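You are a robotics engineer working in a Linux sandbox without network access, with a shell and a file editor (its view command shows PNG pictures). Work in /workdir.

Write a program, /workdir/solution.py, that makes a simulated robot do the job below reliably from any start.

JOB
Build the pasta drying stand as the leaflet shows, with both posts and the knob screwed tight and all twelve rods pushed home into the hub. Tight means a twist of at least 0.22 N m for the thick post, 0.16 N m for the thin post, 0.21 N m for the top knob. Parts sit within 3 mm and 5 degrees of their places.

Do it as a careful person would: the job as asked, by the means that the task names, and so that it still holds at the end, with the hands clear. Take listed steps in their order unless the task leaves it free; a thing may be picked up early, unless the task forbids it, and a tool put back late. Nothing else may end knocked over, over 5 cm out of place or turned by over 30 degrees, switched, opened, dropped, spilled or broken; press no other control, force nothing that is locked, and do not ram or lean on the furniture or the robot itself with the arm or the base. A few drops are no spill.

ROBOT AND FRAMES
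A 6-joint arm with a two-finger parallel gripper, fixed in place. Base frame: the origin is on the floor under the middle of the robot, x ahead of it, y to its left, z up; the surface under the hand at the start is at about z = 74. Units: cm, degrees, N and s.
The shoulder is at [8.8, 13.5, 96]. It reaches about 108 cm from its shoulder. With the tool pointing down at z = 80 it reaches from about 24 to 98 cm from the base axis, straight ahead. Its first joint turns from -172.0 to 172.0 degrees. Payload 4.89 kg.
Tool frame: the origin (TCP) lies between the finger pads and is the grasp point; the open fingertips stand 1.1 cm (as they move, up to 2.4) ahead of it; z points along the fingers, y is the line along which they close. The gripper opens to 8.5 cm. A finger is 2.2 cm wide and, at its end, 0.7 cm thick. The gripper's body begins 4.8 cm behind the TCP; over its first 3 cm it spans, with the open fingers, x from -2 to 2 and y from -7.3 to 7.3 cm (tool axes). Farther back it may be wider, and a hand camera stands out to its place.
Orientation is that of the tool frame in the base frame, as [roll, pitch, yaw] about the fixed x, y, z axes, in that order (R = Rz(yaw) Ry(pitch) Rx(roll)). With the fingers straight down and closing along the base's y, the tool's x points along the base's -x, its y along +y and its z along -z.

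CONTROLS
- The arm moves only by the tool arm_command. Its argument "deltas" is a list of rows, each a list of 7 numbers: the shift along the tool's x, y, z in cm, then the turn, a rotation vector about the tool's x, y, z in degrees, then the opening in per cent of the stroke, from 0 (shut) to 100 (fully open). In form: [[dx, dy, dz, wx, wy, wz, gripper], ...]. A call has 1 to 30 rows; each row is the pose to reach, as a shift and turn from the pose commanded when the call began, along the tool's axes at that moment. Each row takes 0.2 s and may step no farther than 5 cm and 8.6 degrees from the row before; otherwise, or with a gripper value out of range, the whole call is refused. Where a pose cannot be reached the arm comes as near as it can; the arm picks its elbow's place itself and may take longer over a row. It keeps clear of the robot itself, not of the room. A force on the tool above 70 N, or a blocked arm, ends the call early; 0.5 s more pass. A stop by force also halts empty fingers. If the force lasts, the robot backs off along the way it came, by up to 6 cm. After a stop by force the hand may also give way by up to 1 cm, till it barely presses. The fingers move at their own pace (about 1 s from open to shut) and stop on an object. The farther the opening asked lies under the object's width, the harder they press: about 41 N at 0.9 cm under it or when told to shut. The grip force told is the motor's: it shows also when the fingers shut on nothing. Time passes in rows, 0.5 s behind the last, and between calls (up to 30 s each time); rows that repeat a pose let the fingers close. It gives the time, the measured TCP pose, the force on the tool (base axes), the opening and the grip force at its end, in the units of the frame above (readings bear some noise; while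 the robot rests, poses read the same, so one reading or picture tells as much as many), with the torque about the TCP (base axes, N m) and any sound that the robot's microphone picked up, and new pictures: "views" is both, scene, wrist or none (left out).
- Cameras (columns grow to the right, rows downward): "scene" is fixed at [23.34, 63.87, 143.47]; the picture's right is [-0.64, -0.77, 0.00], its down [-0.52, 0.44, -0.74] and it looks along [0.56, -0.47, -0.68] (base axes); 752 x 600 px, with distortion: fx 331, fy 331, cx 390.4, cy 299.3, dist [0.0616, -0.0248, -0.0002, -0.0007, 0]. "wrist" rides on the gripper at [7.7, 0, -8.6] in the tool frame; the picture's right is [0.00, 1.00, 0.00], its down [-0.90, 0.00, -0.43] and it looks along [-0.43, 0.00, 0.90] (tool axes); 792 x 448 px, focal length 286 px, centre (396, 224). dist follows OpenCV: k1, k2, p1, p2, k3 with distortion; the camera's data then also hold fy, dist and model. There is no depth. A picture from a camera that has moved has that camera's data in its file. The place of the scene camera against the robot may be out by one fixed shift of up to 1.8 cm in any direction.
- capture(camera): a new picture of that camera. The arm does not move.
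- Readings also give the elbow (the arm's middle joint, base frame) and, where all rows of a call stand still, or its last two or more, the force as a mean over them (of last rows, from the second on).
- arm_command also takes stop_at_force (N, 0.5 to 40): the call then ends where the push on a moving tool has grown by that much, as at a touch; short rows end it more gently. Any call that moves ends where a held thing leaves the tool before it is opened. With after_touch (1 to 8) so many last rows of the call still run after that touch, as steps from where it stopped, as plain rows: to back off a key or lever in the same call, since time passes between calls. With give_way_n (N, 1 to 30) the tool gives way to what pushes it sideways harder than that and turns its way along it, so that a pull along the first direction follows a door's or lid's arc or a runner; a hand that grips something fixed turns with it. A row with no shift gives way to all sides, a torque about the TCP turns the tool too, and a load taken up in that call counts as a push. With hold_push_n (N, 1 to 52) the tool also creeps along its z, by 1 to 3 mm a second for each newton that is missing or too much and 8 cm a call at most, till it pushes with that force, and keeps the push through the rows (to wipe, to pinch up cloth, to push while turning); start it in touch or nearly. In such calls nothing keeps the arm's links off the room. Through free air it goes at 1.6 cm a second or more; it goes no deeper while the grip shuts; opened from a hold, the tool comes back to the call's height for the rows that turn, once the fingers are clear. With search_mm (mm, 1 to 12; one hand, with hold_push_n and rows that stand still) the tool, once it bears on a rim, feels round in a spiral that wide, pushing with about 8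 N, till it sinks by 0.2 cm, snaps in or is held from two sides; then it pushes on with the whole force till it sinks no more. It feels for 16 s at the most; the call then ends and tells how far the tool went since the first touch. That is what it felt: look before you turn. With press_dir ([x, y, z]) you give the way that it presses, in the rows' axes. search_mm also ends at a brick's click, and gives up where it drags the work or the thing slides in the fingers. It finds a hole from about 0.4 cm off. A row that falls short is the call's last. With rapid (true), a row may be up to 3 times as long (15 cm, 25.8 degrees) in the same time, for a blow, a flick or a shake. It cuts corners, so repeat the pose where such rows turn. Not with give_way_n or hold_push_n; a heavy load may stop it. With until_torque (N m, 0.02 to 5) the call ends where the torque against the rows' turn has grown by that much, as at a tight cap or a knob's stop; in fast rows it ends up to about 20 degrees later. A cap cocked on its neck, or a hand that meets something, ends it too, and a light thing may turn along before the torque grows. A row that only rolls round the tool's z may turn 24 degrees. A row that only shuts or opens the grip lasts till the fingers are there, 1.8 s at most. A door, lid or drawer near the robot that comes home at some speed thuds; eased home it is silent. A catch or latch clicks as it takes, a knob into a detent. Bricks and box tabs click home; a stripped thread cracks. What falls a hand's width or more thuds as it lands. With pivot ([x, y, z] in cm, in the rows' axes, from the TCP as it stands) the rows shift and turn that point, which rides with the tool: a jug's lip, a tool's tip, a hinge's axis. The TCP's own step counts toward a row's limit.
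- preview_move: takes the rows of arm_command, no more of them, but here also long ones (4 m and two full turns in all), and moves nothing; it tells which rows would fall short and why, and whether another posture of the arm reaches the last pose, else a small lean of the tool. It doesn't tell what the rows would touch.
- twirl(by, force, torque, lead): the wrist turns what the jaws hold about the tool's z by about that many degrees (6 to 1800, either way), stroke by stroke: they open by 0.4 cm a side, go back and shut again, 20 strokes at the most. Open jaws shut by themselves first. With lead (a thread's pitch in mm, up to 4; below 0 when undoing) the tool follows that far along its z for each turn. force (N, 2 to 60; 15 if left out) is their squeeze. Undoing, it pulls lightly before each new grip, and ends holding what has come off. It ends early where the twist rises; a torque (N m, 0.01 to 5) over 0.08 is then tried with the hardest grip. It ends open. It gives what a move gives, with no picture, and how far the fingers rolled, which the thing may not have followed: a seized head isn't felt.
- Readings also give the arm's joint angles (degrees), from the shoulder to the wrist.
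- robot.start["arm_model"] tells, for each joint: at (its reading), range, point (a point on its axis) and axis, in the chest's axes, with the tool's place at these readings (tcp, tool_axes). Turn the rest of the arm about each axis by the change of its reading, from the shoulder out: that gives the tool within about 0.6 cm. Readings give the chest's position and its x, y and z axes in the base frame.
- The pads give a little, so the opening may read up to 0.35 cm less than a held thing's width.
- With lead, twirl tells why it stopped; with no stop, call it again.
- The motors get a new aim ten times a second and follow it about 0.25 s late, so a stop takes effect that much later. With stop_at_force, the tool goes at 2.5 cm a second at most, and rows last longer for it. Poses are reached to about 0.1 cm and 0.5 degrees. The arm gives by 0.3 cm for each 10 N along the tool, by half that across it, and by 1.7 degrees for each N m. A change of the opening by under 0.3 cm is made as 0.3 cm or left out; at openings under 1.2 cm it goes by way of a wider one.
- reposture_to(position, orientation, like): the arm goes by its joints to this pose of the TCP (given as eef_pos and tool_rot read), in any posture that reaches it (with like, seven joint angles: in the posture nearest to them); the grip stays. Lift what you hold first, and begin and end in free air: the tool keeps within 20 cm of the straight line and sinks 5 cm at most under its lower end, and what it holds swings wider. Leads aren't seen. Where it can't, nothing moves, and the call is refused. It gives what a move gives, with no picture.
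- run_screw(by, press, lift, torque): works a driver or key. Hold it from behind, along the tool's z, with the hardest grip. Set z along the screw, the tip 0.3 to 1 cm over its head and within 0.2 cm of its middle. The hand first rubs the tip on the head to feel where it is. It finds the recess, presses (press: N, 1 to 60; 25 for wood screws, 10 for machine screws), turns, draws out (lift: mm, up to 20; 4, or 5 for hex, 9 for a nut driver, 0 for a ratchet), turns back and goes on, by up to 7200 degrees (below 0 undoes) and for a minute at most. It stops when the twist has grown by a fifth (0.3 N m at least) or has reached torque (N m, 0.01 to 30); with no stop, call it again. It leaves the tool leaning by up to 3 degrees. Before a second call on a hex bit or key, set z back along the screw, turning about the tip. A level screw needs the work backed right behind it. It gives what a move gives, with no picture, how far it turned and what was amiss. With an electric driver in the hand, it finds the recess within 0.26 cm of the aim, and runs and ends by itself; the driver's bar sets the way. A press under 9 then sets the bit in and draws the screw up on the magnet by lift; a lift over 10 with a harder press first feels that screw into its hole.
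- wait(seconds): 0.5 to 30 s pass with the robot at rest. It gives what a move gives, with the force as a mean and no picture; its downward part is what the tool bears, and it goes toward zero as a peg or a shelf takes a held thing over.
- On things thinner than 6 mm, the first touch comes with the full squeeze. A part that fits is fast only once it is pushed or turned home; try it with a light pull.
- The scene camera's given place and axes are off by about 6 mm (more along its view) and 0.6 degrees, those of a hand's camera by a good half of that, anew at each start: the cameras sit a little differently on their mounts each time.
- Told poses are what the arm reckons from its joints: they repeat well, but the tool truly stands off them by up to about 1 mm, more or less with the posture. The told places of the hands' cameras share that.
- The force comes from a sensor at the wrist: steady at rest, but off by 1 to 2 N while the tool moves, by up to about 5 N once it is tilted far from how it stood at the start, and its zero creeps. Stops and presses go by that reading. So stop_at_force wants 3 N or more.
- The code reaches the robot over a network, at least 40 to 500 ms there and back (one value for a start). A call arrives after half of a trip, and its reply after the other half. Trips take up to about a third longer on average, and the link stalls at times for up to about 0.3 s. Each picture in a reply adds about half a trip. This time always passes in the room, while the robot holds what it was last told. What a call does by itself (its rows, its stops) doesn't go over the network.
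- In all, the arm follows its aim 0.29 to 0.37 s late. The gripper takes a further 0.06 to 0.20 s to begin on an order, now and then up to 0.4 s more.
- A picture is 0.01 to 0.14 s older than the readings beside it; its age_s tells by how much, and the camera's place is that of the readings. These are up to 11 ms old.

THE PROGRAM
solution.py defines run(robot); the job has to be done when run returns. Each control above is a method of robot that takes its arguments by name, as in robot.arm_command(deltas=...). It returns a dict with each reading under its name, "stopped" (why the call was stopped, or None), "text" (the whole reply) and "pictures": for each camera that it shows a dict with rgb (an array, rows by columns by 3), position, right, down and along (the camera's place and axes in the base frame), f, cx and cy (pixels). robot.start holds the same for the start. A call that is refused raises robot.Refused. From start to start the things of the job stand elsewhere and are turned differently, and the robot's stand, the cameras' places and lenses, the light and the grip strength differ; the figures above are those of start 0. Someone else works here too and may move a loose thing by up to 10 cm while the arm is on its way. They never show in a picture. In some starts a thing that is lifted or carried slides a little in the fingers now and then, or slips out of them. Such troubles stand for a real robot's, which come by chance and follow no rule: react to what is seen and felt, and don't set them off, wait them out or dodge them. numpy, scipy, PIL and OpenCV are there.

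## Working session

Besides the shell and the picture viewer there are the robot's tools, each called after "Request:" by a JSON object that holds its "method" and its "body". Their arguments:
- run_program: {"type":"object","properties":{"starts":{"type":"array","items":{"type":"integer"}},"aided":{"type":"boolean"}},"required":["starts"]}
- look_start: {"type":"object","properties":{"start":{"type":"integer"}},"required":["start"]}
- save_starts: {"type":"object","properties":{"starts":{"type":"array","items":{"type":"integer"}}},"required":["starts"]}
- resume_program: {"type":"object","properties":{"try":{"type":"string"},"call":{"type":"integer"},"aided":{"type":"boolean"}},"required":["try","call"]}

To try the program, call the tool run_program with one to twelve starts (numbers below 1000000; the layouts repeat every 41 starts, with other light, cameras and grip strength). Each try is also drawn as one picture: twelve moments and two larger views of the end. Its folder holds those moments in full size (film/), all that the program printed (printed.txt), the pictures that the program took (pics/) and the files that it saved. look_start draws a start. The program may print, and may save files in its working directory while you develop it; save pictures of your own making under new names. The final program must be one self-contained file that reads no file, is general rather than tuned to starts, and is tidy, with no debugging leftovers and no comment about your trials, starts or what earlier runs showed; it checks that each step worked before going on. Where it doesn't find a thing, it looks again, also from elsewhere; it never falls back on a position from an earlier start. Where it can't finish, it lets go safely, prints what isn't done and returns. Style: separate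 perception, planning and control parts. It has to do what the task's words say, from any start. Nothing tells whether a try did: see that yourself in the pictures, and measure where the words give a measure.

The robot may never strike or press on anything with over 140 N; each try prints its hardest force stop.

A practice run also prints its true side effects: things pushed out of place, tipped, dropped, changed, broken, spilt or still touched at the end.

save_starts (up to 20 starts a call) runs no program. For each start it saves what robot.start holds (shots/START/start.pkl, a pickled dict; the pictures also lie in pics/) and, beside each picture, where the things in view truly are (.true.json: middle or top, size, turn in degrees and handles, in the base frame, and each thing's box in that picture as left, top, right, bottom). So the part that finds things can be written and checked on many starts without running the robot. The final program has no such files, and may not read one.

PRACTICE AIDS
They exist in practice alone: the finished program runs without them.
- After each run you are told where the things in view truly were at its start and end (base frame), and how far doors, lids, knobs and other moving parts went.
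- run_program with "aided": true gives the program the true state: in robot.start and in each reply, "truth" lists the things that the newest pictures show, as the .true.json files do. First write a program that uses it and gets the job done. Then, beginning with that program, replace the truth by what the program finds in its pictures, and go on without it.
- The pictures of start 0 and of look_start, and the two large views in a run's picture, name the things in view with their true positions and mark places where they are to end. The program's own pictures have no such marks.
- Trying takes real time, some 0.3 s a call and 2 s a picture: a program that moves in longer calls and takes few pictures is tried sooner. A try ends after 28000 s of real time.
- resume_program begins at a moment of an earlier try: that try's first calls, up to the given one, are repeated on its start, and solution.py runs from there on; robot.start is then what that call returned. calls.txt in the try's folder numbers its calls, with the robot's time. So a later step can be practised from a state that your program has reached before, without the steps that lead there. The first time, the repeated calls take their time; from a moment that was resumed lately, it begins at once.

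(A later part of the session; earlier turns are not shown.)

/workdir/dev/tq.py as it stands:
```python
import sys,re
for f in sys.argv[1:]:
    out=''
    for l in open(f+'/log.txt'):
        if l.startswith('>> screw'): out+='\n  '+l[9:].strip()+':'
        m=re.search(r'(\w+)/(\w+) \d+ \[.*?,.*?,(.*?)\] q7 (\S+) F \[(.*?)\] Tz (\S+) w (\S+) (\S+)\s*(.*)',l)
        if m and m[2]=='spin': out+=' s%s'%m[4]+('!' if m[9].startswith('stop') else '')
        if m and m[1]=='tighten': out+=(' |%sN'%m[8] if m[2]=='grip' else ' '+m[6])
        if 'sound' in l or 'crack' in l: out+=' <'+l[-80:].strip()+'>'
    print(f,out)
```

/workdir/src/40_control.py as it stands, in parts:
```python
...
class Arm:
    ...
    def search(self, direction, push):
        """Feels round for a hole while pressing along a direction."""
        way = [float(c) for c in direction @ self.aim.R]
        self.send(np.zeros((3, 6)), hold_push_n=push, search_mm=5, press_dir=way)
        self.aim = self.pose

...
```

Request:
{"method": "run_program", "body": {"starts": [0,1,2,5,6,7,8,9,10,20,28,32]}}

```text
start 0: the program ran to its end; ended at 1052 s after 481 calls; force stops 0; side effects: none; picture: runs/023_start0/film.png
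truly, at the start (base frame, cm): marble foot middle [53.7, -18.9, 76.2], turned -44.0 degrees; flour dish middle [91.8, -22.0, 75.2], turned -131.0 degrees; rod hub middle [38.5, -66.7, 75.8], turned -179.0 degrees; brass collar middle [90.8, -0.5, 74.5], turned 166.0 degrees; drying rod middle [83.5, 10.8, 76.1], turned -67.0 degrees; drying rod middle [80.5, 9.6, 76.1], turned -67.0 degrees; drying rod middle [77.6, 8.4, 76.1], turned -67.0 degrees; drying rod middle [74.6, 7.1, 76.1], turned -67.0 degrees; drying rod middle [71.7, 5.9, 76.1], turned -67.0 degrees; drying rod middle [68.7, 4.7, 76.1], turned -67.0 degrees; drying rod middle [41.8, -35.2, 76.1], turned -38.0 degrees; drying rod middle [39.8, -37.8, 76.1], turned -38.0 degrees; drying rod middle [37.8, -40.3, 76.1], turned -38.0 degrees; drying rod middle [35.8, -42.8, 76.1], turned -38.0 degrees; drying rod middle [33.8, -45.3, 76.1], turned -38.0 degrees; drying rod middle [31.8, -47.8, 76.1], turned -38.0 degrees
truly, at the end (base frame, cm): marble foot middle [53.7, -18.9, 76.2], turned -44.0 degrees; flour dish middle [53.8, -19.0, 77.4], turned -136.0 degrees; rod hub middle [53.8, -19.0, 95.9], turned -153.0 degrees; brass collar middle [53.7, -18.9, 98.2], turned 141.0 degrees; drying rod middle [59.4, -10.5, 95.1], turned -123.0 degrees; drying rod middle [54.4, -8.9, 95.1], turned -93.0 degrees; drying rod middle [49.2, -9.9, 95.1], turned -63.0 degrees; drying rod middle [43.7, -18.4, 95.1], turned -3.0 degrees; drying rod middle [48.2, -27.4, 95.1], turned -124.0 degrees; drying rod middle [53.2, -29.1, 95.1], turned -94.0 degrees; drying rod middle [62.8, -24.6, 95.0], turned 149.0 degrees; drying rod middle [63.9, -19.6, 95.1], turned 176.0 degrees; drying rod middle [58.3, -28.0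, 95.1], turned 117.0 degrees; drying rod middle [62.9, -14.5, 95.1], turned -154.0 degrees; drying rod middle [44.7, -23.5, 95.1], turned 27.0 degrees; drying rod middle [45.3, -13.4, 95.1], turned -33.0 degrees
Trying again: there is no free way.
Trying again: the hub's holes cannot be made out.

start 1: the program ran to its end; ended at 895 s after 427 calls; force stops 0; side effects: none; picture: runs/023_start1/film.png
truly, at the start (base frame, cm): marble foot middle [68.0, -30.7, 76.2], turned 36.0 degrees; flour dish middle [91.5, -8.5, 75.2], turned -148.0 degrees; rod hub middle [48.0, -59.2, 75.8], turned -69.0 degrees; brass collar middle [70.6, -48.0, 74.5], turned 46.0 degrees; drying rod middle [80.2, 9.0, 76.1], turned -50.0 degrees; drying rod middle [77.7, 6.9, 76.1], turned -50.0 degrees; drying rod middle [75.2, 4.9, 76.1], turned -50.0 degrees; drying rod middle [72.8, 2.8, 76.1], turned -50.0 degrees; drying rod middle [70.3, 0.8, 76.1], turned -50.0 degrees; drying rod middle [67.8, -1.2, 76.1], turned -50.0 degrees; drying rod middle [44.3, -38.6, 76.1], turned -70.0 degrees; drying rod middle [41.3, -39.7, 76.1], turned -70.0 degrees; drying rod middle [38.3, -40.8, 76.1], turned -70.0 degrees; drying rod middle [35.3, -41.9, 76.1], turned -70.0 degrees; drying rod middle [32.3, -43.0, 76.1], turned -70.0 degrees; drying rod middle [29.3, -44.1, 76.1], turned -70.0 degrees
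truly, at the end (base frame, cm): marble foot middle [68.0, -30.8, 76.2], turned 36.0 degrees; flour dish middle [68.1, -30.8, 77.4], turned -173.0 degrees; rod hub middle [68.0, -30.8, 95.9], turned -46.0 degrees; brass collar middle [67.9, -30.8, 98.2], turned 60.0 degrees; drying rod middle [70.7, -21.1, 95.1], turned -106.0 degrees; drying rod middle [60.9, -23.6, 95.1], turned -46.0 degrees; drying rod middle [58.2, -33.3, 95.1], turned 14.0 degrees; drying rod middle [75.2, -23.8, 95.1], turned -136.0 degrees; drying rod middle [65.2, -40.6, 95.1], turned 74.0 degrees; drying rod middle [70.4, -40.6, 95.1], turned 104.0 degrees; drying rod middle [75.1, -38.0, 95.1], turned 135.0 degrees; drying rod middle [77.7, -33.6, 95.1], turned 164.0 degrees; drying rod middle [77.8, -28.4, 95.1], turned -166.0 degrees; drying rod middle [60.7, -37.9, 95.1], turned 44.0 degrees; drying rod middle [58.2, -28.1, 95.1], turned -16.0 degrees; drying rod middle [65.4, -21.0, 95.1], turned -76.0 degrees
Trying again: there is no free way.

start 2: the program ran to its end; ended at 269 s after 119 calls; force stops 0; side effects: none; picture: runs/023_start2/film.png
truly, at the start (base frame, cm): marble foot middle [62.5, -16.2, 76.2], turned -57.0 degrees; flour dish middle [102.1, -8.3, 75.2], turned -69.0 degrees; rod hub middle [44.2, -63.4, 75.8], turned -81.0 degrees; brass collar middle [56.9, -45.8, 74.5], turned 18.0 degrees; drying rod middle [81.6, 15.5, 76.1], turned -20.0 degrees; drying rod middle [80.5, 12.5, 76.1], turned -20.0 degrees; drying rod middle [79.4, 9.5, 76.1], turned -20.0 degrees; drying rod middle [78.3, 6.5, 76.1], turned -20.0 degrees; drying rod middle [77.2, 3.5, 76.1], turned -20.0 degrees; drying rod middle [76.1, 0.5, 76.1], turned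 -20.0 degrees; drying rod middle [35.6, -42.2, 76.1], turned -74.0 degrees; drying rod middle [32.5, -43.1, 76.1], turned -74.0 degrees; drying rod middle [29.5, -43.9, 76.1], turned -74.0 degrees; drying rod middle [26.4, -44.8, 76.1], turned -74.0 degrees; drying rod middle [23.3, -45.7, 76.1], turned -74.0 degrees; drying rod middle [20.3, -46.6, 76.1], turned -74.0 degrees
truly, at the end (base frame, cm): marble foot middle [62.5, -16.2, 76.2], turned -57.0 degrees; flour dish middle [62.5, -16.2, 77.4], turned -85.0 degrees; rod hub middle [44.2, -63.4, 75.8], turned -81.0 degrees; brass collar middle [56.9, -45.8, 74.5], turned 18.0 degrees; drying rod middle [81.6, 15.5, 76.1], turned -20.0 degrees; drying rod middle [80.5, 12.5, 76.1], turned -20.0 degrees; drying rod middle [79.4, 9.5, 76.1], turned -20.0 degrees; drying rod middle [78.3, 6.5, 76.1], turned -20.0 degrees; drying rod middle [77.2, 3.5, 76.1], turned -20.0 degrees; drying rod middle [76.1, 0.5, 76.1], turned -20.0 degrees; drying rod middle [35.6, -42.2, 76.1], turned -74.0 degrees; drying rod middle [32.5, -43.1, 76.1], turned -74.0 degrees; drying rod middle [29.5, -43.9, 76.1], turned -74.0 degrees; drying rod middle [26.4, -44.8, 76.1], turned -74.0 degrees; drying rod middle [23.3, -45.7, 76.1], turned -74.0 degrees; drying rod middle [20.3, -46.6, 76.1], turned -74.0 degrees
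Trying again: the thick post is not on the stand.
Not finished, as the thick post was not found: thick post not on, thin post not on, rod hub not on, brass collar not on, top knob not on, 12 rods not home.

start 5: the program ran to its end; ended at 1044 s after 487 calls; force stops 0; side effects: none; picture: runs/023_start5/film.png
truly, at the start (base frame, cm): marble foot middle [54.6, -35.4, 76.2], turned 77.0 degrees; flour dish middle [95.1, -23.3, 75.2], turned -143.0 degrees; rod hub middle [38.7, -73.7, 75.8], turned 86.0 degrees; brass collar middle [71.7, -20.9, 74.5], turned 81.0 degrees; drying rod middle [70.6, 1.4, 76.1], turned -29.0 degrees; drying rod middle [69.0, -1.5, 76.1], turned -29.0 degrees; drying rod middle [67.5, -4.3, 76.1], turned -29.0 degrees; drying rod middle [66.0, -7.1, 76.1], turned -29.0 degrees; drying rod middle [64.4, -9.9, 76.1], turned -29.0 degrees; drying rod middle [62.9, -12.7, 76.1], turned -29.0 degrees; drying rod middle [31.9, -39.0, 76.1], turned -27.0 degrees; drying rod middle [30.4, -41.8, 76.1], turned -27.0 degrees; drying rod middle [28.9, -44.6, 76.1], turned -27.0 degrees; drying rod middle [27.5, -47.5, 76.1], turned -27.0 degrees; drying rod middle [26.0, -50.3, 76.1], turned -27.0 degrees; drying rod middle [24.6, -53.2, 76.1], turned -27.0 degrees
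truly, at the end (base frame, cm): marble foot middle [54.6, -35.4, 76.2], turned 77.0 degrees; flour dish middle [54.5, -35.4, 77.4], turned -177.0 degrees; rod hub middle [54.5, -35.3, 95.9], turned 104.0 degrees; brass collar middle [54.6, -35.3, 98.2], turned 63.0 degrees; drying rod middle [57.3, -25.6, 95.1], turned -106.0 degrees; drying rod middle [52.1, -25.5, 95.1], turned -76.0 degrees; drying rod middle [44.8, -32.5, 95.1], turned -16.0 degrees; drying rod middle [47.2, -42.3, 95.1], turned 44.0 degrees; drying rod middle [51.7, -45.0, 95.1], turned 74.0 degrees; drying rod middle [64.3, -38.1, 95.1], turned 164.0 degrees; drying rod middle [61.7, -42.5, 95.1], turned -44.0 degrees; drying rod middle [56.9, -45.1, 95.1], turned 104.0 degrees; drying rod middle [64.3, -32.9, 95.1], turned 14.0 degrees; drying rod middle [61.8, -28.3, 95.1], turned -136.0 degrees; drying rod middle [44.7, -37.8, 95.1], turned 14.0 degrees; drying rod middle [47.5, -28.0, 95.1], turned -46.0 degrees
Trying again: a move was stopped: stopped in row 3: the held thing left the tool; the commanded pose is now the measured one.
Trying again: there is no free way.
Trying again: the rod did not go into its hole.

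start 6: the program ran to its end; ended at 1212 s after 556 calls; force stops 0; side effects: none; picture: runs/023_start6/film.png
truly, at the start (base frame, cm): marble foot middle [42.9, -19.8, 76.2], turned -51.0 degrees; flour dish middle [89.7, -12.7, 75.2], turned -45.0 degrees; rod hub middle [33.6, -74.4, 75.8], turned 49.0 degrees; brass collar middle [65.6, -33.3, 74.5], turned -7.0 degrees; drying rod middle [77.5, 9.2, 76.1], turned -79.0 degrees; drying rod middle [74.4, 8.6, 76.1], turned -79.0 degrees; drying rod middle [71.2, 8.0, 76.1], turned -79.0 degrees; drying rod middle [68.1, 7.4, 76.1], turned -79.0 degrees; drying rod middle [65.0, 6.8, 76.1], turned -79.0 degrees; drying rod middle [61.8, 6.1, 76.1], turned -79.0 degrees; drying rod middle [38.1, -40.9, 76.1], turned -41.0 degrees; drying rod middle [36.0, -43.3, 76.1], turned -41.0 degrees; drying rod middle [33.9, -45.8, 76.1], turned -41.0 degrees; drying rod middle [31.8, -48.2, 76.1], turned -41.0 degrees; drying rod middle [29.6, -50.6, 76.1], turned -41.0 degrees; drying rod middle [27.5, -53.0, 76.1], turned -41.0 degrees
truly, at the end (base frame, cm): marble foot middle [42.9, -19.7, 76.2], turned -51.0 degrees; flour dish middle [42.9, -19.8, 77.4], turned -81.0 degrees; rod hub middle [43.0, -19.8, 95.9], turned 67.0 degrees; brass collar middle [42.9, -19.8, 98.2], turned -14.0 degrees; drying rod middle [51.0, -13.7, 95.1], turned -143.0 degrees; drying rod middle [53.0, -18.5, 95.0], turned -173.0 degrees; drying rod middle [52.3, -23.8, 95.0], turned 157.0 degrees; drying rod middle [49.0, -27.9, 95.0], turned -53.0 degrees; drying rod middle [39.0, -29.1, 95.1], turned -113.0 degrees; drying rod middle [34.9, -25.9, 95.0], turned -143.0 degrees; drying rod middle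 [36.9, -11.7, 95.1], turned -53.0 degrees; drying rod middle [33.6, -15.9, 95.1], turned -23.0 degrees; drying rod middle [32.9, -21.1, 95.0], turned 7.0 degrees; drying rod middle [41.7, -9.8, 95.0], turned -83.0 degrees; drying rod middle [46.8, -10.5, 95.1], turned -113.0 degrees; drying rod middle [44.2, -29.9, 95.1], turned 97.0 degrees
Trying again: the hub's holes cannot be made out.
Trying again: the hub's holes cannot be made out.
Trying again: the hub's holes cannot be made out.

start 7: the program ran to its end; ended at 930 s after 444 calls; force stops 0; side effects: none; picture: runs/023_start7/film.png
truly, at the start (base frame, cm): marble foot middle [52.9, -30.5, 76.2], turned 97.0 degrees; flour dish middle [95.6, -19.5, 75.2], turned 114.0 degrees; rod hub middle [53.1, -80.7, 75.8], turned 91.0 degrees; brass collar middle [71.0, -38.9, 74.5], turned -54.0 degrees; drying rod middle [84.2, -3.5, 76.1], turned -80.0 degrees; drying rod middle [81.1, -4.1, 76.1], turned -80.0 degrees; drying rod middle [77.9, -4.7, 76.1], turned -80.0 degrees; drying rod middle [74.8, -5.2, 76.1], turned -80.0 degrees; drying rod middle [71.6, -5.8, 76.1], turned -80.0 degrees; drying rod middle [68.5, -6.3, 76.1], turned -80.0 degrees; drying rod middle [33.3, -45.3, 76.1], turned -23.0 degrees; drying rod middle [32.1, -48.2, 76.1], turned -23.0 degrees; drying rod middle [30.8, -51.2, 76.1], turned -23.0 degrees; drying rod middle [29.6, -54.1, 76.1], turned -23.0 degrees; drying rod middle [28.3, -57.1, 76.1], turned -23.0 degrees; drying rod middle [27.1, -60.0, 76.1], turned -23.0 degrees
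truly, at the end (base frame, cm): marble foot middle [52.9, -30.4, 76.2], turned 97.0 degrees; flour dish middle [52.9, -30.4, 77.4], turned 94.0 degrees; rod hub middle [52.9, -30.5, 95.9], turned 117.0 degrees; brass collar middle [52.9, -30.4, 98.2], turned -60.0 degrees; drying rod middle [61.9, -25.8, 95.1], turned -153.0 degrees; drying rod middle [53.4, -20.4, 95.1], turned -93.0 degrees; drying rod middle [44.4, -25.0, 95.1], turned -33.0 degrees; drying rod middle [42.8, -30.0, 95.1], turned -3.0 degrees; drying rod middle [47.4, -39.0, 95.1], turned -123.0 degrees; drying rod middle [63.0, -31.0, 95.1], turned 177.0 degrees; drying rod middle [61.6, -35.8, 95.1], turned -31.0 degrees; drying rod middle [57.6, -39.5, 95.1], turned 117.0 degrees; drying rod middle [52.4, -40.6, 95.1], turned 87.0 degrees; drying rod middle [43.9, -35.1, 95.1], turned 27.0 degrees; drying rod middle [48.3, -21.4, 95.1], turned -63.0 degrees; drying rod middle [58.4, -22.0, 95.1], turned 57.0 degrees
Trying again: there is no free way.

start 8: the program ran to its end; ended at 1101 s after 553 calls; force stops 0; side effects: none; picture: runs/023_start8/film.png
truly, at the start (base frame, cm): marble foot middle [54.2, -21.1, 76.2], turned 145.0 degrees; flour dish middle [85.3, -20.4, 75.2], turned -127.0 degrees; rod hub middle [38.8, -79.4, 75.8], turned 171.0 degrees; brass collar middle [69.8, -26.2, 74.5], turned -158.0 degrees; drying rod middle [74.4, 6.9, 76.1], turned -24.0 degrees; drying rod middle [73.1, 4.0, 76.1], turned -24.0 degrees; drying rod middle [71.8, 1.1, 76.1], turned -24.0 degrees; drying rod middle [70.4, -1.9, 76.1], turned -24.0 degrees; drying rod middle [69.1, -4.8, 76.1], turned -24.0 degrees; drying rod middle [67.8, -7.7, 76.1],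 turned -24.0 degrees; drying rod middle [39.4, -37.8, 76.1], turned -61.0 degrees; drying rod middle [36.6, -39.4, 76.1], turned -61.0 degrees; drying rod middle [33.8, -40.9, 76.1], turned -61.0 degrees; drying rod middle [31.0, -42.4, 76.1], turned -61.0 degrees; drying rod middle [28.2, -43.9, 76.1], turned -61.0 degrees; drying rod middle [25.4, -45.5, 76.1], turned -61.0 degrees
truly, at the end (base frame, cm): marble foot middle [54.1, -21.0, 76.2], turned 143.0 degrees; flour dish middle [54.2, -21.1, 77.4], turned -151.0 degrees; rod hub middle [54.1, -21.0, 95.9], turned -155.0 degrees; brass collar middle [54.1, -21.1, 98.2], turned -168.0 degrees; drying rod middle [53.2, -31.1, 95.1], turned -95.0 degrees; drying rod middle [58.4, -30.2, 95.1], turned 115.0 degrees; drying rod middle [63.3, -16.8, 95.1], turned -155.0 degrees; drying rod middle [55.0, -11.0, 95.0], turned -95.0 degrees; drying rod middle [49.8, -11.9, 95.0], turned -65.0 degrees; drying rod middle [45.9, -15.2, 95.1], turned -36.0 degrees; drying rod middle [44.1, -20.1, 95.1], turned -5.0 degrees; drying rod middle [60.0, -12.8, 95.1], turned -125.0 degrees; drying rod middle [64.2, -22.0, 95.1], turned 175.0 degrees; drying rod middle [62.5, -26.7, 95.1], turned 147.0 degrees; drying rod middle [44.9, -25.3, 95.1], turned 25.0 degrees; drying rod middle [48.3, -29.3, 95.1], turned 55.0 degrees
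Trying again: there is no free way.
Trying again: the rod did not go into its hole.
Trying again: the hub's holes cannot be made out.
Trying again: the hub's holes cannot be made out.

start 9: the program ran to its end; ended at 1055 s after 477 calls; force stops 0; side effects: none; picture: runs/023_start9/film.png
truly, at the start (base frame, cm): marble foot middle [55.6, -34.0, 76.2], turned 143.0 degrees; flour dish middle [93.1, -18.7, 75.2], turned -120.0 degrees; rod hub middle [44.5, -71.5, 75.8], turned 88.0 degrees; brass collar middle [85.5, -7.9, 74.5], turned -161.0 degrees; drying rod middle [69.8, 0.8, 76.1], turned -38.0 degrees; drying rod middle [67.8, -1.8, 76.1], turned -38.0 degrees; drying rod middle [65.9, -4.3, 76.1], turned -38.0 degrees; drying rod middle [63.9, -6.8, 76.1], turned -38.0 degrees; drying rod middle [62.0, -9.4, 76.1], turned -38.0 degrees; drying rod middle [60.0, -11.9, 76.1], turned -38.0 degrees; drying rod middle [37.3, -41.5, 76.1], turned -33.0 degrees; drying rod middle [35.5, -44.1, 76.1], turned -33.0 degrees; drying rod middle [33.8, -46.8, 76.1], turned -33.0 degrees; drying rod middle [32.0, -49.5, 76.1], turned -33.0 degrees; drying rod middle [30.3, -52.2, 76.1], turned -33.0 degrees; drying rod middle [28.5, -54.8, 76.1], turned -33.0 degrees
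truly, at the end (base frame, cm): marble foot middle [55.6, -33.9, 76.2], turned 143.0 degrees; flour dish middle [55.7, -34.0, 77.4], turned -150.0 degrees; rod hub middle [55.7, -34.0, 95.9], turned 106.0 degrees; brass collar middle [55.7, -33.9, 98.2], turned 168.0 degrees; drying rod middle [58.0, -24.2, 95.1], turned -103.0 degrees; drying rod middle [52.8, -24.3, 95.1], turned -73.0 degrees; drying rod middle [45.9, -31.6, 95.1], turned -14.0 degrees; drying rod middle [48.7, -41.3, 95.0], turned 46.0 degrees; drying rod middle [53.3, -43.8, 95.0], turned 77.0 degrees; drying rod middle [58.5, -43.7, 95.1], turned 106.0 degrees; drying rod middle [63.2, -40.8, 95.0], turned 138.0 degrees; drying rod middle [65.5, -36.3, 95.1], turned 167.0 degrees; drying rod middle [65.4, -31.1, 95.0], turned -164.0 degrees; drying rod middle [62.7, -26.7, 95.1], turned -134.0 degrees; drying rod middle [46.0, -36.9, 95.1], turned 17.0 degrees; drying rod middle [48.4, -27.0, 95.0], turned -43.0 degrees
Trying again: there is no free way.
Trying again: the hub's holes cannot be made out.

start 10: the program ran to its end; ended at 1005 s after 481 calls; force stops 0; side effects: none; picture: runs/023_start10/film.png
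truly, at the start (base frame, cm): marble foot middle [66.6, -32.9, 76.2], turned -160.0 degrees; flour dish middle [102.3, -21.9, 75.2], turned -81.0 degrees; rod hub middle [53.6, -70.6, 75.8], turned 100.0 degrees; brass collar middle [77.9, -53.1, 74.5], turned 103.0 degrees; drying rod middle [86.1, 2.6, 76.1], turned -11.0 degrees; drying rod middle [85.5, -0.5, 76.1], turned -11.0 degrees; drying rod middle [84.9, -3.7, 76.1], turned -11.0 degrees; drying rod middle [84.3, -6.8, 76.1], turned -11.0 degrees; drying rod middle [83.6, -9.9, 76.1], turned -11.0 degrees; drying rod middle [83.0, -13.1, 76.1], turned -11.0 degrees; drying rod middle [47.6, -40.4, 76.1], turned -31.0 degrees; drying rod middle [45.9, -43.2, 76.1], turned -31.0 degrees; drying rod middle [44.3, -45.9, 76.1], turned -31.0 degrees; drying rod middle [42.6, -48.7, 76.1], turned -31.0 degrees; drying rod middle [41.0, -51.4, 76.1], turned -31.0 degrees; drying rod middle [39.3, -54.1, 76.1], turned -31.0 degrees
truly, at the end (base frame, cm): marble foot middle [66.5, -32.9, 76.2], turned -160.0 degrees; flour dish middle [66.6, -32.9, 77.4], turned -101.0 degrees; rod hub middle [66.6, -33.0, 95.9], turned 115.0 degrees; brass collar middle [66.6, -32.9, 98.2], turned 99.0 degrees; drying rod middle [72.5, -24.7, 95.1], turned -126.0 degrees; drying rod middle [67.5, -22.9, 95.1], turned -95.0 degrees; drying rod middle [62.4, -23.8, 95.1], turned -66.0 degrees; drying rod middle [56.5, -32.0, 95.1], turned -5.0 degrees; drying rod middle [60.7, -41.2, 95.1], turned 54.0 degrees; drying rod middle [65.6, -43.1, 95.1], turned 85.0 degrees; drying rod middle [75.0, -38.6, 95.1], turned 147.0 degrees; drying rod middle [71.0, -42.4, 95.0], turned 115.0 degrees; drying rod middle [76.7,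 -33.8, 95.1], turned 175.0 degrees; drying rod middle [75.8, -28.8, 95.1], turned -156.0 degrees; drying rod middle [57.4, -37.2, 95.1], turned 24.0 degrees; drying rod middle [58.3, -27.1, 95.1], turned -35.0 degrees
Trying again: there is no free way.
Trying again: the rod did not go into its hole.

start 20: the program ran to its end; ended at 259 s after 126 calls; force stops 0; side effects: none; picture: runs/023_start20/film.png
truly, at the start (base frame, cm): marble foot middle [55.9, -32.4, 76.2], turned 133.0 degrees; flour dish middle [102.4, -0.8, 75.2], turned 78.0 degrees; rod hub middle [33.8, -70.9, 75.8], turned -76.0 degrees; brass collar middle [74.5, -28.2, 74.5], turned 46.0 degrees; drying rod middle [77.4, 6.7, 76.1], turned -35.0 degrees; drying rod middle [75.6, 4.1, 76.1], turned -35.0 degrees; drying rod middle [73.8, 1.5, 76.1], turned -35.0 degrees; drying rod middle [72.0, -1.2, 76.1], turned -35.0 degrees; drying rod middle [70.2, -3.8, 76.1], turned -35.0 degrees; drying rod middle [68.3, -6.4, 76.1], turned -35.0 degrees; drying rod middle [44.2, -41.7, 76.1], turned -36.0 degrees; drying rod middle [42.3, -44.2, 76.1], turned -36.0 degrees; drying rod middle [40.4, -46.8, 76.1], turned -36.0 degrees; drying rod middle [38.6, -49.4, 76.1], turned -36.0 degrees; drying rod middle [36.7, -52.0, 76.1], turned -36.0 degrees; drying rod middle [34.8, -54.6, 76.1], turned -36.0 degrees
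truly, at the end (base frame, cm): marble foot middle [55.9, -32.4, 76.2], turned 133.0 degrees; flour dish middle [55.9, -32.4, 77.4], turned 37.0 degrees; rod hub middle [33.8, -70.9, 75.8], turned -76.0 degrees; brass collar middle [74.5, -28.2, 74.5], turned 46.0 degrees; drying rod middle [77.4, 6.7, 76.1], turned -35.0 degrees; drying rod middle [75.6, 4.1, 76.1], turned -35.0 degrees; drying rod middle [73.8, 1.5, 76.1], turned -35.0 degrees; drying rod middle [72.0, -1.2, 76.1], turned -35.0 degrees; drying rod middle [70.2, -3.8, 76.1], turned -35.0 degrees; drying rod middle [68.3, -6.4, 76.1], turned -35.0 degrees; drying rod middle [44.2, -41.7, 76.1], turned -36.0 degrees; drying rod middle [42.3, -44.2, 76.1], turned -36.0 degrees; drying rod middle [40.4, -46.8, 76.1], turned -36.0 degrees; drying rod middle [38.6, -49.4, 76.1], turned -36.0 degrees; drying rod middle [36.7, -52.0, 76.1], turned -36.0 degrees; drying rod middle [34.8, -54.6, 76.1], turned -36.0 degrees
Trying again: the thick post keeps sliding in the fingers.
Trying again: the thick post keeps sliding in the fingers.
Trying again: the thick post keeps sliding in the fingers.
Trying again: the thick post keeps sliding in the fingers.
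Trying again: the thick post keeps sliding in the fingers.
Trying again: the thick post keeps sliding in the fingers.
Not finished, as a step failed again and again: thick post not on, thin post not on, rod hub not on, brass collar not on, top knob not on, 12 rods not home.

start 28: the program ran to its end; ended at 570 s after 260 calls; force stops 0; side effects: none; picture: runs/023_start28/film.png
truly, at the start (base frame, cm): marble foot middle [73.1, -40.2, 76.2], turned -75.0 degrees; flour dish middle [98.0, -16.3, 75.2], turned -128.0 degrees; rod hub middle [50.8, -68.7, 75.8], turned 43.0 degrees; brass collar middle [109.8, -9.2, 74.5], turned 67.0 degrees; drying rod middle [83.7, -2.6, 76.1], turned -47.0 degrees; drying rod middle [81.4, -4.8, 76.1], turned -47.0 degrees; drying rod middle [79.1, -7.0, 76.1], turned -47.0 degrees; drying rod middle [76.8, -9.2, 76.1], turned -47.0 degrees; drying rod middle [74.4, -11.4, 76.1], turned -47.0 degrees; drying rod middle [72.1, -13.6, 76.1], turned -47.0 degrees; drying rod middle [49.2, -47.2, 76.1], turned -67.0 degrees; drying rod middle [46.3, -48.5, 76.1], turned -67.0 degrees; drying rod middle [43.3, -49.7, 76.1], turned -67.0 degrees; drying rod middle [40.3, -50.9, 76.1], turned -67.0 degrees; drying rod middle [37.4, -52.2, 76.1], turned -67.0 degrees; drying rod middle [34.4, -53.4, 76.1], turned -67.0 degrees
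truly, at the end (base frame, cm): marble foot middle [73.1, -40.2, 76.2], turned -75.0 degrees; flour dish middle [73.0, -40.3, 77.4], turned -151.0 degrees; rod hub middle [73.0, -40.3, 95.9], turned 59.0 degrees; brass collar middle [73.1, -40.3, 98.2], turned 45.0 degrees; drying rod middle [83.7, -2.6, 76.1], turned -47.0 degrees; drying rod middle [81.4, -4.8, 76.1], turned -47.0 degrees; drying rod middle [79.1, -7.0, 76.1], turned -47.0 degrees; drying rod middle [76.8, -9.2, 76.1], turned -47.0 degrees; drying rod middle [74.4, -11.4, 76.1], turned -47.0 degrees; drying rod middle [72.1, -13.6, 76.1], turned -47.0 degrees; drying rod middle [49.2, -47.3, 76.1], turned -68.0 degrees; drying rod middle [46.2, -48.5, 76.1], turned -67.0 degrees; drying rod middle [43.3, -49.7, 76.1], turned -67.0 degrees; drying rod middle [40.3, -50.9, 76.1], turned -67.0 degrees; drying rod middle [37.4, -52.2, 76.1], turned -67.0 degrees; drying rod middle [34.4, -53.4, 76.1], turned -67.0 degrees
Trying again: there is no free way.
Trying again: there is no free way.
Trying again: there is no free way.
Trying again: there is no free way.
Trying again: there is no free way.
Trying again: there is no free way.
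Trying again: there is no free way.
Not finished, as a step failed again and again: 12 rods not home.

start 32: the program ran to its end; ended at 267 s after 124 calls; force stops 0; side effects: none; picture: runs/023_start32/film.png
truly, at the start (base frame, cm): marble foot middle [84.3, -36.6, 76.2], turned -115.0 degrees; flour dish middle [104.9, -23.4, 75.2], turned 39.0 degrees; rod hub middle [75.1, -56.1, 75.8], turned 47.0 degrees; brass collar middle [74.7, -4.3, 74.5], turned 114.0 degrees; drying rod middle [96.1, 2.0, 76.1], turned -38.0 degrees; drying rod middle [94.1, -0.5, 76.1], turned -38.0 degrees; drying rod middle [92.1, -3.0, 76.1], turned -38.0 degrees; drying rod middle [90.1, -5.6, 76.1], turned -38.0 degrees; drying rod middle [88.1, -8.1, 76.1], turned -38.0 degrees; drying rod middle [86.1, -10.6, 76.1], turned -38.0 degrees; drying rod middle [59.7, -43.6, 76.1], turned -40.0 degrees; drying rod middle [57.6, -46.1, 76.1], turned -40.0 degrees; drying rod middle [55.5, -48.5, 76.1], turned -40.0 degrees; drying rod middle [53.5, -50.9, 76.1], turned -40.0 degrees; drying rod middle [51.4, -53.4, 76.1], turned -40.0 degrees; drying rod middle [49.3, -55.8, 76.1], turned -40.0 degrees
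truly, at the end (base frame, cm): marble foot middle [84.3, -36.6, 76.2], turned -115.0 degrees; flour dish middle [84.3, -36.6, 77.4], turned 24.0 degrees; rod hub middle [75.1, -56.1, 75.8], turned 47.0 degrees; brass collar middle [74.7, -4.3, 74.5], turned 114.0 degrees; drying rod middle [96.1, 2.0, 76.1], turned -38.0 degrees; drying rod middle [94.1, -0.5, 76.1], turned -38.0 degrees; drying rod middle [92.1, -3.0, 76.1], turned -38.0 degrees; drying rod middle [90.1, -5.6, 76.1], turned -38.0 degrees; drying rod middle [88.1, -8.1, 76.1], turned -38.0 degrees; drying rod middle [86.1, -10.6, 76.1], turned -38.0 degrees; drying rod middle [59.7, -43.6, 76.1], turned -40.0 degrees; drying rod middle [57.6, -46.1, 76.1], turned -40.0 degrees; drying rod middle [55.5, -48.5, 76.1], turned -40.0 degrees; drying rod middle [53.5, -50.9, 76.1], turned -40.0 degrees; drying rod middle [51.4, -53.4, 76.1], turned -40.0 degrees; drying rod middle [49.3, -55.8, 76.1], turned -40.0 degrees
Trying again: there is no free way.
Trying again: there is no free way.
Trying again: there is no free way.
Trying again: there is no free way.
Trying again: there is no free way.
Trying again: there is no free way.
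Not finished, as a step failed again and again: rod hub not on, brass collar not on, top knob not on, thin post not tight, 12 rods not home.
```

```bash
cd /workdir; ls runs/023_start0; for s in 0 1 2 5 6 7 8 9 10 20 28 32; do echo "== $s"; grep -n "^!!" runs/023_start$s/log.txt | cut -c1-90 | awk '{k=$0; sub(/^[0-9]+:/,"",k); if(k!=p) print; p=k}' | head -8; done; python3 dev/tq.py runs/023_start{0,1,5,6,7,8,9,10,28,32} | cut -c1-220
```

```text
calls.txt
film
film.png
log.txt
pics
printed.txt
scene.pkl
solution.py
views.pkl
== 0
160:!! screw there is no free way
669:!! measure_holes the hub's holes cannot be made out
670:!! insert_rod the hub's holes cannot be made out
== 1
154:!! screw there is no free way
== 2
128:!! check_seat the thick post is not on the stand
159:!! seek the thick post was not found
160:!! put_on the thick post was not found
== 5
147:!! pick a move was stopped: stopped in row 3: the held thing left the tool; the comman
148:!! put_on a move was stopped: stopped in row 3: the held thing left the tool; the comm
183:!! screw there is no free way
558:!! insert_rod the rod did not go into its hole
== 6
678:!! measure_holes the hub's holes cannot be made out
679:!! insert_rod the hub's holes cannot be made out
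749:!! measure_holes the hub's holes cannot be made out
750:!! insert_rod the hub's holes cannot be made out
794:!! measure_holes the hub's holes cannot be made out
795:!! insert_rod the hub's holes cannot be made out
== 7
153:!! screw there is no free way
== 8
157:!! screw there is no free way
476:!! insert_rod the rod did not go into its hole
545:!! measure_holes the hub's holes cannot be made out
546:!! insert_rod the hub's holes cannot be made out
748:!! measure_holes the hub's holes cannot be made out
749:!! insert_rod the hub's holes cannot be made out
== 9
154:!! screw there is no free way
637:!! measure_holes the hub's holes cannot be made out
638:!! insert_rod the hub's holes cannot be made out
== 10
162:!! screw there is no free way
491:!! insert_rod the rod did not go into its hole
== 20
112:!! put_on the thick post keeps sliding in the fingers
== 28
156:!! screw there is no free way
356:!! insert_rod there is no free way
== 32
161:!! screw there is no free way
runs/023_start0 
  thick post: s160 s160 s160 s160 s8! |20.3N -0.01 0.3 0.28 0.14 0.31 |32.1N 0.45 0.32 0.42 0.47 |0.1N
  thin post:
  thin post: s160 s160 s160 s160 s-17! |19.5N 0.14 0.2 0.24 0.22 |31.8N 0.3 0.31 0.27 0.4 |0.0N
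  top knob: s160 s160 s160 s160 s160 s160 s78! |20.1N 0.23 0.17 0.14 0.22 |23.8N 0.31 0.25 0.32 0.28 |0.1N
runs/023_start1 
  thick post: s160 s160 s160 s160 s10! |20.3N 0.29 0.42 0.34 0.26 |0.0N
  thin post:
  thin post: s160 s160 s160 s160 s-14! |20.2N 0.19 0.26 0.3 0.31 |0.1N
  top knob: s160 s160 s160 s160 s160 s160 s85! |20.1N 0.31 0.31 0.33 0.27 |34.2N 0.31 0.37 0.27 0.5 0.53 |0.0N
runs/023_start5 
  thick post: s160 s160 s160 s160 s12! |19.1N 0.02 0.32 0.23 0.36 0.34 |0.0N
  thin post:
  thin post: s160 s160 s160 s160 s-8! |19.5N 0.21 0.25 0.29 0.31 |0.1N
  top knob: s160 s160 s160 s160 s160 s160 s78! |19.7N 0.21 0.27 0.22 0.21 |26.6N 0.35 0.38 0.38 0.35 |0.1N
runs/023_start6 
  thick post: s160 s160 s160 s160 s9! |21.6N 0.02 0.04 0.02 0.02 0.29 0.32 0.31 0.25 |0.1N
  thin post: s160 s160 s160 s160 s-14! |21.5N 0.15 0.22 0.27 0.29 |0.1N
  top knob: s160 s160 s160 s160 s160 s160 s84! |16.6N 0.04 0.23 0.17 0.25 0.21 |27.3N 0.34 0.33 0.4 0.37 |0.1N
runs/023_start7 
  thick post: s160 s160 s160 s160 s14! |17.1N 0.28 0.16 0.34 0.31 |0.0N
  thin post:
  thin post: s160 s160 s160 s160 s-9! |17.6N 0.18 0.21 0.28 0.22 |28.5N 0.36 0.3 0.38 0.47 |0.1N
  top knob: s160 s160 s160 s160 s160 s160 s79! |16.9N 0.25 0.16 0.26 0.16 0.26 |29.2N 0.31 0.39 0.34 0.33 |0.0N
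runs/023_start8 
  thick post: s160 s160 s160 s160 s27! |24.3N 0.29 0.37 0.37 0.3 |0.1N
  thin post:
  thin post: s160 s160 s160 s160 s-10! |24.6N 0.27 0.22 0.29 0.31 |0.1N
  top knob: s160 s160 s160 s160 s160 s160 s88! |24.1N 0.27 0.32 0.22 0.25 |40.8N 0.34 0.42 0.48 0.44 |0.1N
runs/023_start9 
  thick post: s160 s160 s160 s160 s9! |21.7N 0.35 0.44 0.31 0.28 |0.0N
  thin post:
  thin post: s160 s160 s160 s160 s-10! |20.0N 0.2 0.21 0.22 0.27 |33.4N 0.3 0.39 0.3 0.27 0.39 |0.0N
  top knob: s160 s160 s160 s160 s160 s160 s78! |20.8N 0.24 0.22 0.25 0.26 |26.0N 0.41 0.32 0.39 0.39 |0.0N
runs/023_start10 
  thick post: s160 s160 s160 s160 s9! |16.0N 0.25 0.25 0.29 0.24 |25.7N 0.37 0.54 0.39 0.34 |0.0N
  thin post:
  thin post: s160 s160 s160 s160 s-10! |16.5N 0.24 0.21 0.14 0.23 |0.1N
  top knob: s160 s160 s160 s160 s160 s160 s84! |16.3N -0.02 0.24 0.19 0.25 0.27 |25.7N 0.34 0.38 0.33 0.32 |0.0N
runs/023_start28 
  thick post: s160 s160 s160 s160 s10! |24.9N -0.02 0.0 0.2 0.37 0.35 0.19 |0.2N
  thin post:
  thin post: s160 s160 s160 s160 s-19! |21.6N 0.2 0.24 0.26 0.3 |0.1N
  top knob: s160 s160 s160 s160 s160 s160 s84! |22.1N 0.33 0.26 0.18 0.22 |28.2N 0.37 0.3 0.42 0.35 |0.0N
runs/023_start32 
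  thick post: s160 s160 s160 s160 s4! |19.8N 0.32 0.3 0.22 0.26 |0.0N
  thin post:
  thin post:
  thin post:
  thin post:
  thin post:
  thin post:
```

View /workdir/runs/023_start0/film.png

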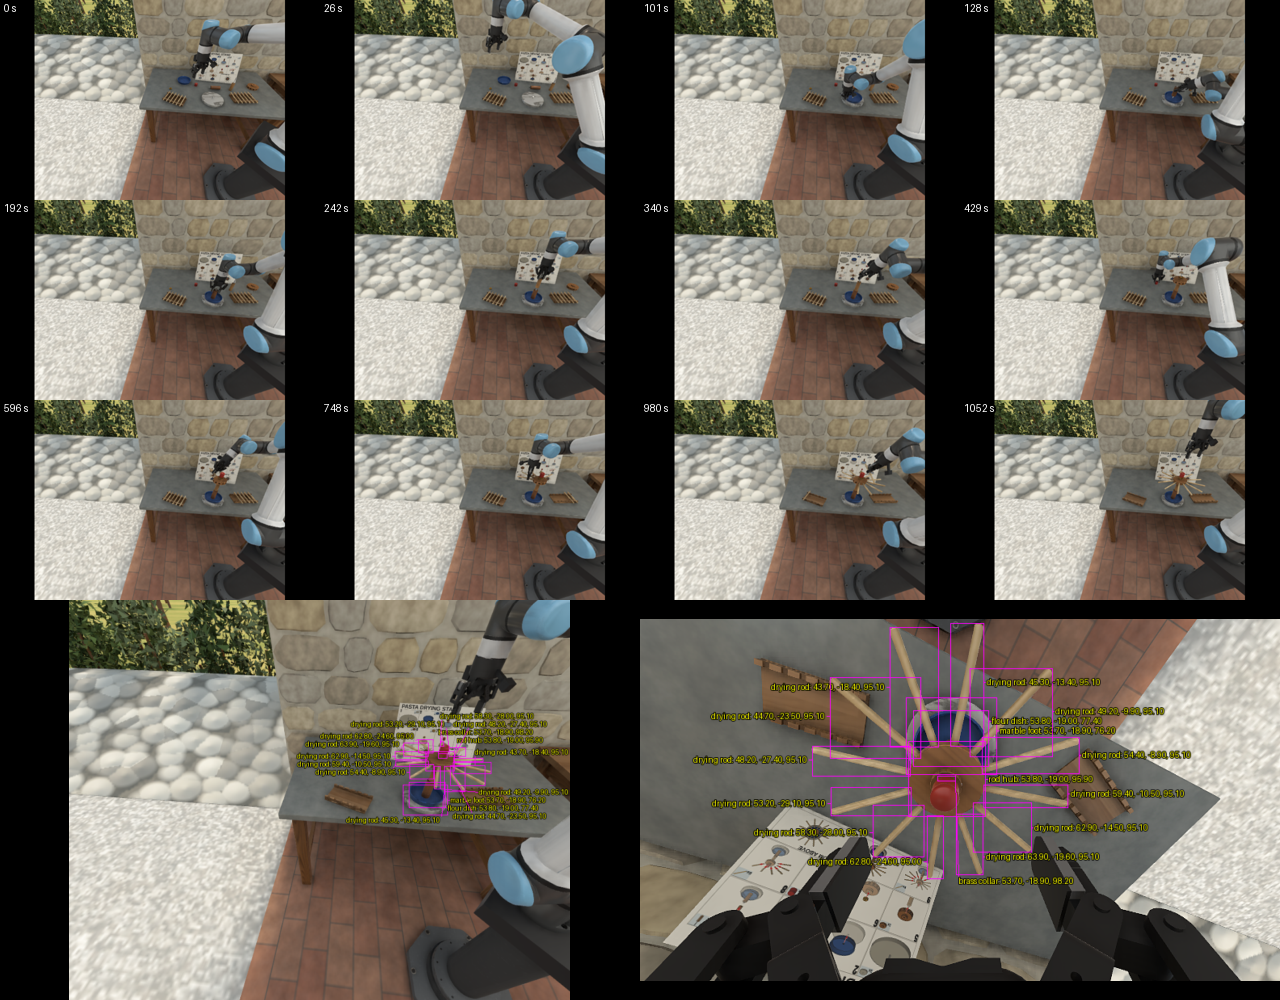

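```bash
cd /workdir; cat > dev/rods.py <<'E'
import sys,re,numpy as np
for d in sys.argv[1:]:
    L=open(d+'/log.txt').read().split('\n'); print(d); cur=None
    foot=None; out=[]
    for l in L:
        if 'phase' in l: foot=np.array(eval(l.split()[-1])); out.append(' {%s}'%l.split()[1])
        if l.startswith('>> insert_rod'): out.append('\n   ')
        if foot is None: continue
        if l.startswith('  hole'): out.append(' h'+l.split()[1])
        if l.startswith('  load'): out.append(' s'+l.split()[-1]); x=eval(l.split()[1])
        if 'push_home/feel' in l:
            p=np.array(eval(re.search(r'\[[^\]]*\]',l).group(0))); r=np.hypot(*(p-foot)[:2])
            out.append(' q%s r%.2f%s'%(re.search(r'q7 (\S+)',l).group(1),r-np.hypot(x[0],0)-2.6,'!' if 'stopped' in l else ''))
        if l.startswith('!!'): out.append(' '+l[3:40])
    print(''.join(out))
E
python3 dev/rods.py runs/023_start{0,5,6,8,9,10} | cut -c1-330
```

```text
runs/023_start0
 {-3.62}
    s0.00 h0.06 q163 r2.04! q164 r1.96! q163 r2.07! q163 r0.46!
    s0.00 h0.12 q152 r-0.06!
    s0.00 h0.08 q-158 r-0.09!
    s0.00 h0.08 q-131 r-0.11!
    s0.00 h0.14 q125 r-0.04!
    s0.00 h0.04 q-103 r-0.08!
    s0.00 h0.02 q-74 r-0.04!
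    s0.00 h0.04 q-40 r-0.06!
    s0.00 h0.02 q-4 r-0.03!
    s0.00 h0.02 q32 r-0.01!
    s0.00 h0.08 q68 r2.00! q68 r2.05! q68 r2.17! q68 r2.06! q68 r2.06! q68 r2.08! q68 r2.26! q68 r2.27! q68 r2.28! measure_holes the hub's holes cannot  insert_rod the hub's holes cannot be 
    s0.00 h0.10 q68 r1.97! q66 r-0.04!
    s0.00 h0.10 q96 r-0.03!
runs/023_start5
 {13.82}
    s0.00 h0.12 q165 r0.10!
    s0.00 h0.12 q152 r2.14! q152 r0.06!
    s0.00 h0.12 q-156 r-0.01!
    s0.00 h0.06 q125 r0.20!
    s0.00 h0.14 q-129 r-0.07!
    s0.00 h0.00 q98 r2.14! q98 r2.12! q98 r2.13! q98 r2.17! q98 r2.15! q98 r2.25! q98 r2.27! q98 r2.40! q98 r2.39! {14.03} insert_rod the rod did not go into it
    s0.00 h-0.04 q96 r0.11!
    s0.00 h0.08 q-104 r1.90! q-102 r-0.10!
    s0.00 h0.02 q-72 r-0.11!
    s0.00 h0.00 q-39 r-0.10!
    s0.00 h-0.08 q-3 r-0.04!
    s0.00 h-0.12 q33 r2.04! q32 r-0.02!
    s0.00 h-0.12 q65 r0.08!
runs/023_start6
 {6.76}
    s0.00 h-0.06 q8 r0.02!
    s0.00 h-0.04 q-32 r2.02! q-30 r0.01!
    s0.00 h-0.02 q-66 r0.04!
    s0.00 h-0.04 q46 r-0.02!
    s0.00 h-0.04 q-100 r2.10! q-97 r0.03!
    s0.00 h-0.02 q79 r0.06!
    s0.00 h-0.06 q-124 r0.07!
    s0.19 h-0.12 q-150 r-0.06!
    s0.00 h-0.10 q-164 r2.08! q-165 r2.06! q-164 r2.01! q-164 r2.13! q-164 r0.01!
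    s0.00 h-0.08 q161 r0.06!
    s0.00 h-0.08 q137 r2.10! q137 r2.08! q137 r2.18! q137 r2.17! q137 r2.13! q138 r2.23! q137 r2.38! q138 r2.38! q137 r2.37! measure_holes the hub's holes cannot  insert_rod the hub's holes cannot be 
    s0.00 h-0.04 q135 r0.03!
    s0.00 h-0.04 q111 r2.00! q111 r2.04! q111 r2.13! q111 r2.09! q111 r2.04! q111 r2.12! q111 r2.21! q111 r2.20! q111 r2.29! measure_holes the hub's holes cannot  insert_rod the hub's holes cannot be 
    s0.00 h-0.04 q111 r2.06! q111 r2.03! q111 r2.24! q111 r2.08! q111 r2.05! q111 r2.10! q111 r2.25! q110 r2.22! q111 r2.30! measure_holes the hub's holes cannot  insert_rod the hub's holes cannot be 
    s0.00 h-0.02 q108 r-0.05!
runs/023_start8
 {-5.18}
    s0.00 h-0.04 q-5 r1.03!
    s0.00 hNone q30 r1.88! q28 r-0.20!
    s0.00 h0.00 q-42 r1.97! q-42 r2.06! q-42 r1.97! q-41 r2.05! q-42 r2.07! q-41 r2.12! q-42 r2.17! q-42 r2.26! q-42 r2.26! {-5.24} insert_rod the rod did not go into it
    s0.00 h0.00 q-40 r-0.03!
    s0.00 h-0.02 q68 r2.10! q69 r2.08! q68 r2.14! q68 r2.01! q68 r2.12! q68 r2.10! q69 r2.30! q69 r2.33! q68 r2.33! measure_holes the hub's holes cannot  insert_rod the hub's holes cannot be 
    s0.00 h-0.02 q68 r2.01! q66 r0.01!
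    s0.00 h0.00 q97 r0.06!
    s0.00 h0.02 q125 r0.02!
    s0.00 h0.04 q153 r2.04! q152 r0.00!
    s0.00 h0.04 q162 r-0.04!
    s0.00 h0.04 q-157 r-0.06!
    s0.00 h0.04 q-132 r2.02! q-133 r2.04! q-132 r2.06! q-132 r2.08! q-133 r2.08! q-132 r2.21! q-133 r2.20! q-132 r2.21! q-133 r2.31! measure_holes the hub's holes cannot  insert_rod the hub's holes cannot be 
    s0.00 h0.04 q-131 r-0.02!
    s0.00 h-0.02 q-73 r-0.04!
    s0.00 h0.00 q-103 r-0.03!
runs/023_start9
 {-13.54}
    s0.00 h-0.02 q164 r0.13!
    s0.00 h0.00 q150 r0.08!
    s0.00 h0.06 q-157 r0.04!
    s0.00 h-0.02 q124 r0.15!
    s0.00 h0.02 q-132 r2.02! q-131 r0.01!
    s0.00 h-0.08 q97 r2.16! q95 r0.13!
    s0.00 h0.06 q-102 r-0.04!
    s0.00 h0.00 q-72 r-0.06!
    s0.00 h0.00 q-39 r-0.08!
    s0.00 h-0.04 q-5 r2.01! q-4 r1.11! q-5 r2.06! q-5 r2.07! q-4 r1.98! q-4 r2.04! q-5 r2.27! q-4 r2.06! q-5 r2.28! measure_holes the hub's holes cannot  insert_rod the hub's holes cannot be 
    s0.33 h-0.06 q-5 r2.10! q-4 r0.06!
    s0.00 h-0.10 q32 r2.12! q30 r0.02!
    s0.00 h-0.06 q64 r0.11!
runs/023_start10
 {-5.13}
    s0.00 h0.04 q164 r0.01!
    s0.23 h0.02 q-158 r0.08!
    s0.22 h0.06 q149 r-0.02!
    s0.00 h0.04 q-132 r1.96! q-131 r1.96! q-132 r2.02! q-131 r1.96! q-132 r2.04! q-131 r2.03! q-132 r2.16! q-132 r2.23! q-132 r2.23! {-5.57} insert_rod the rod did not go into it
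    s0.24 h0.06 q-130 r-0.08!
    s0.00 h0.08 q122 r0.07!
    s0.00 h0.10 q-104 r1.91! q-102 r-0.13!
    s0.00 h0.06 q-71 r-0.08!
    s0.00 h0.02 q-40 r1.96! q-39 r-0.09!
    s0.00 h0.02 q-5 r0.02!
    s0.00 h0.00 q30 r2.03! q30 r0.01!
    s0.00 h0.02 q62 r0.04!
    s0.00 h0.04 q93 r0.07!
```

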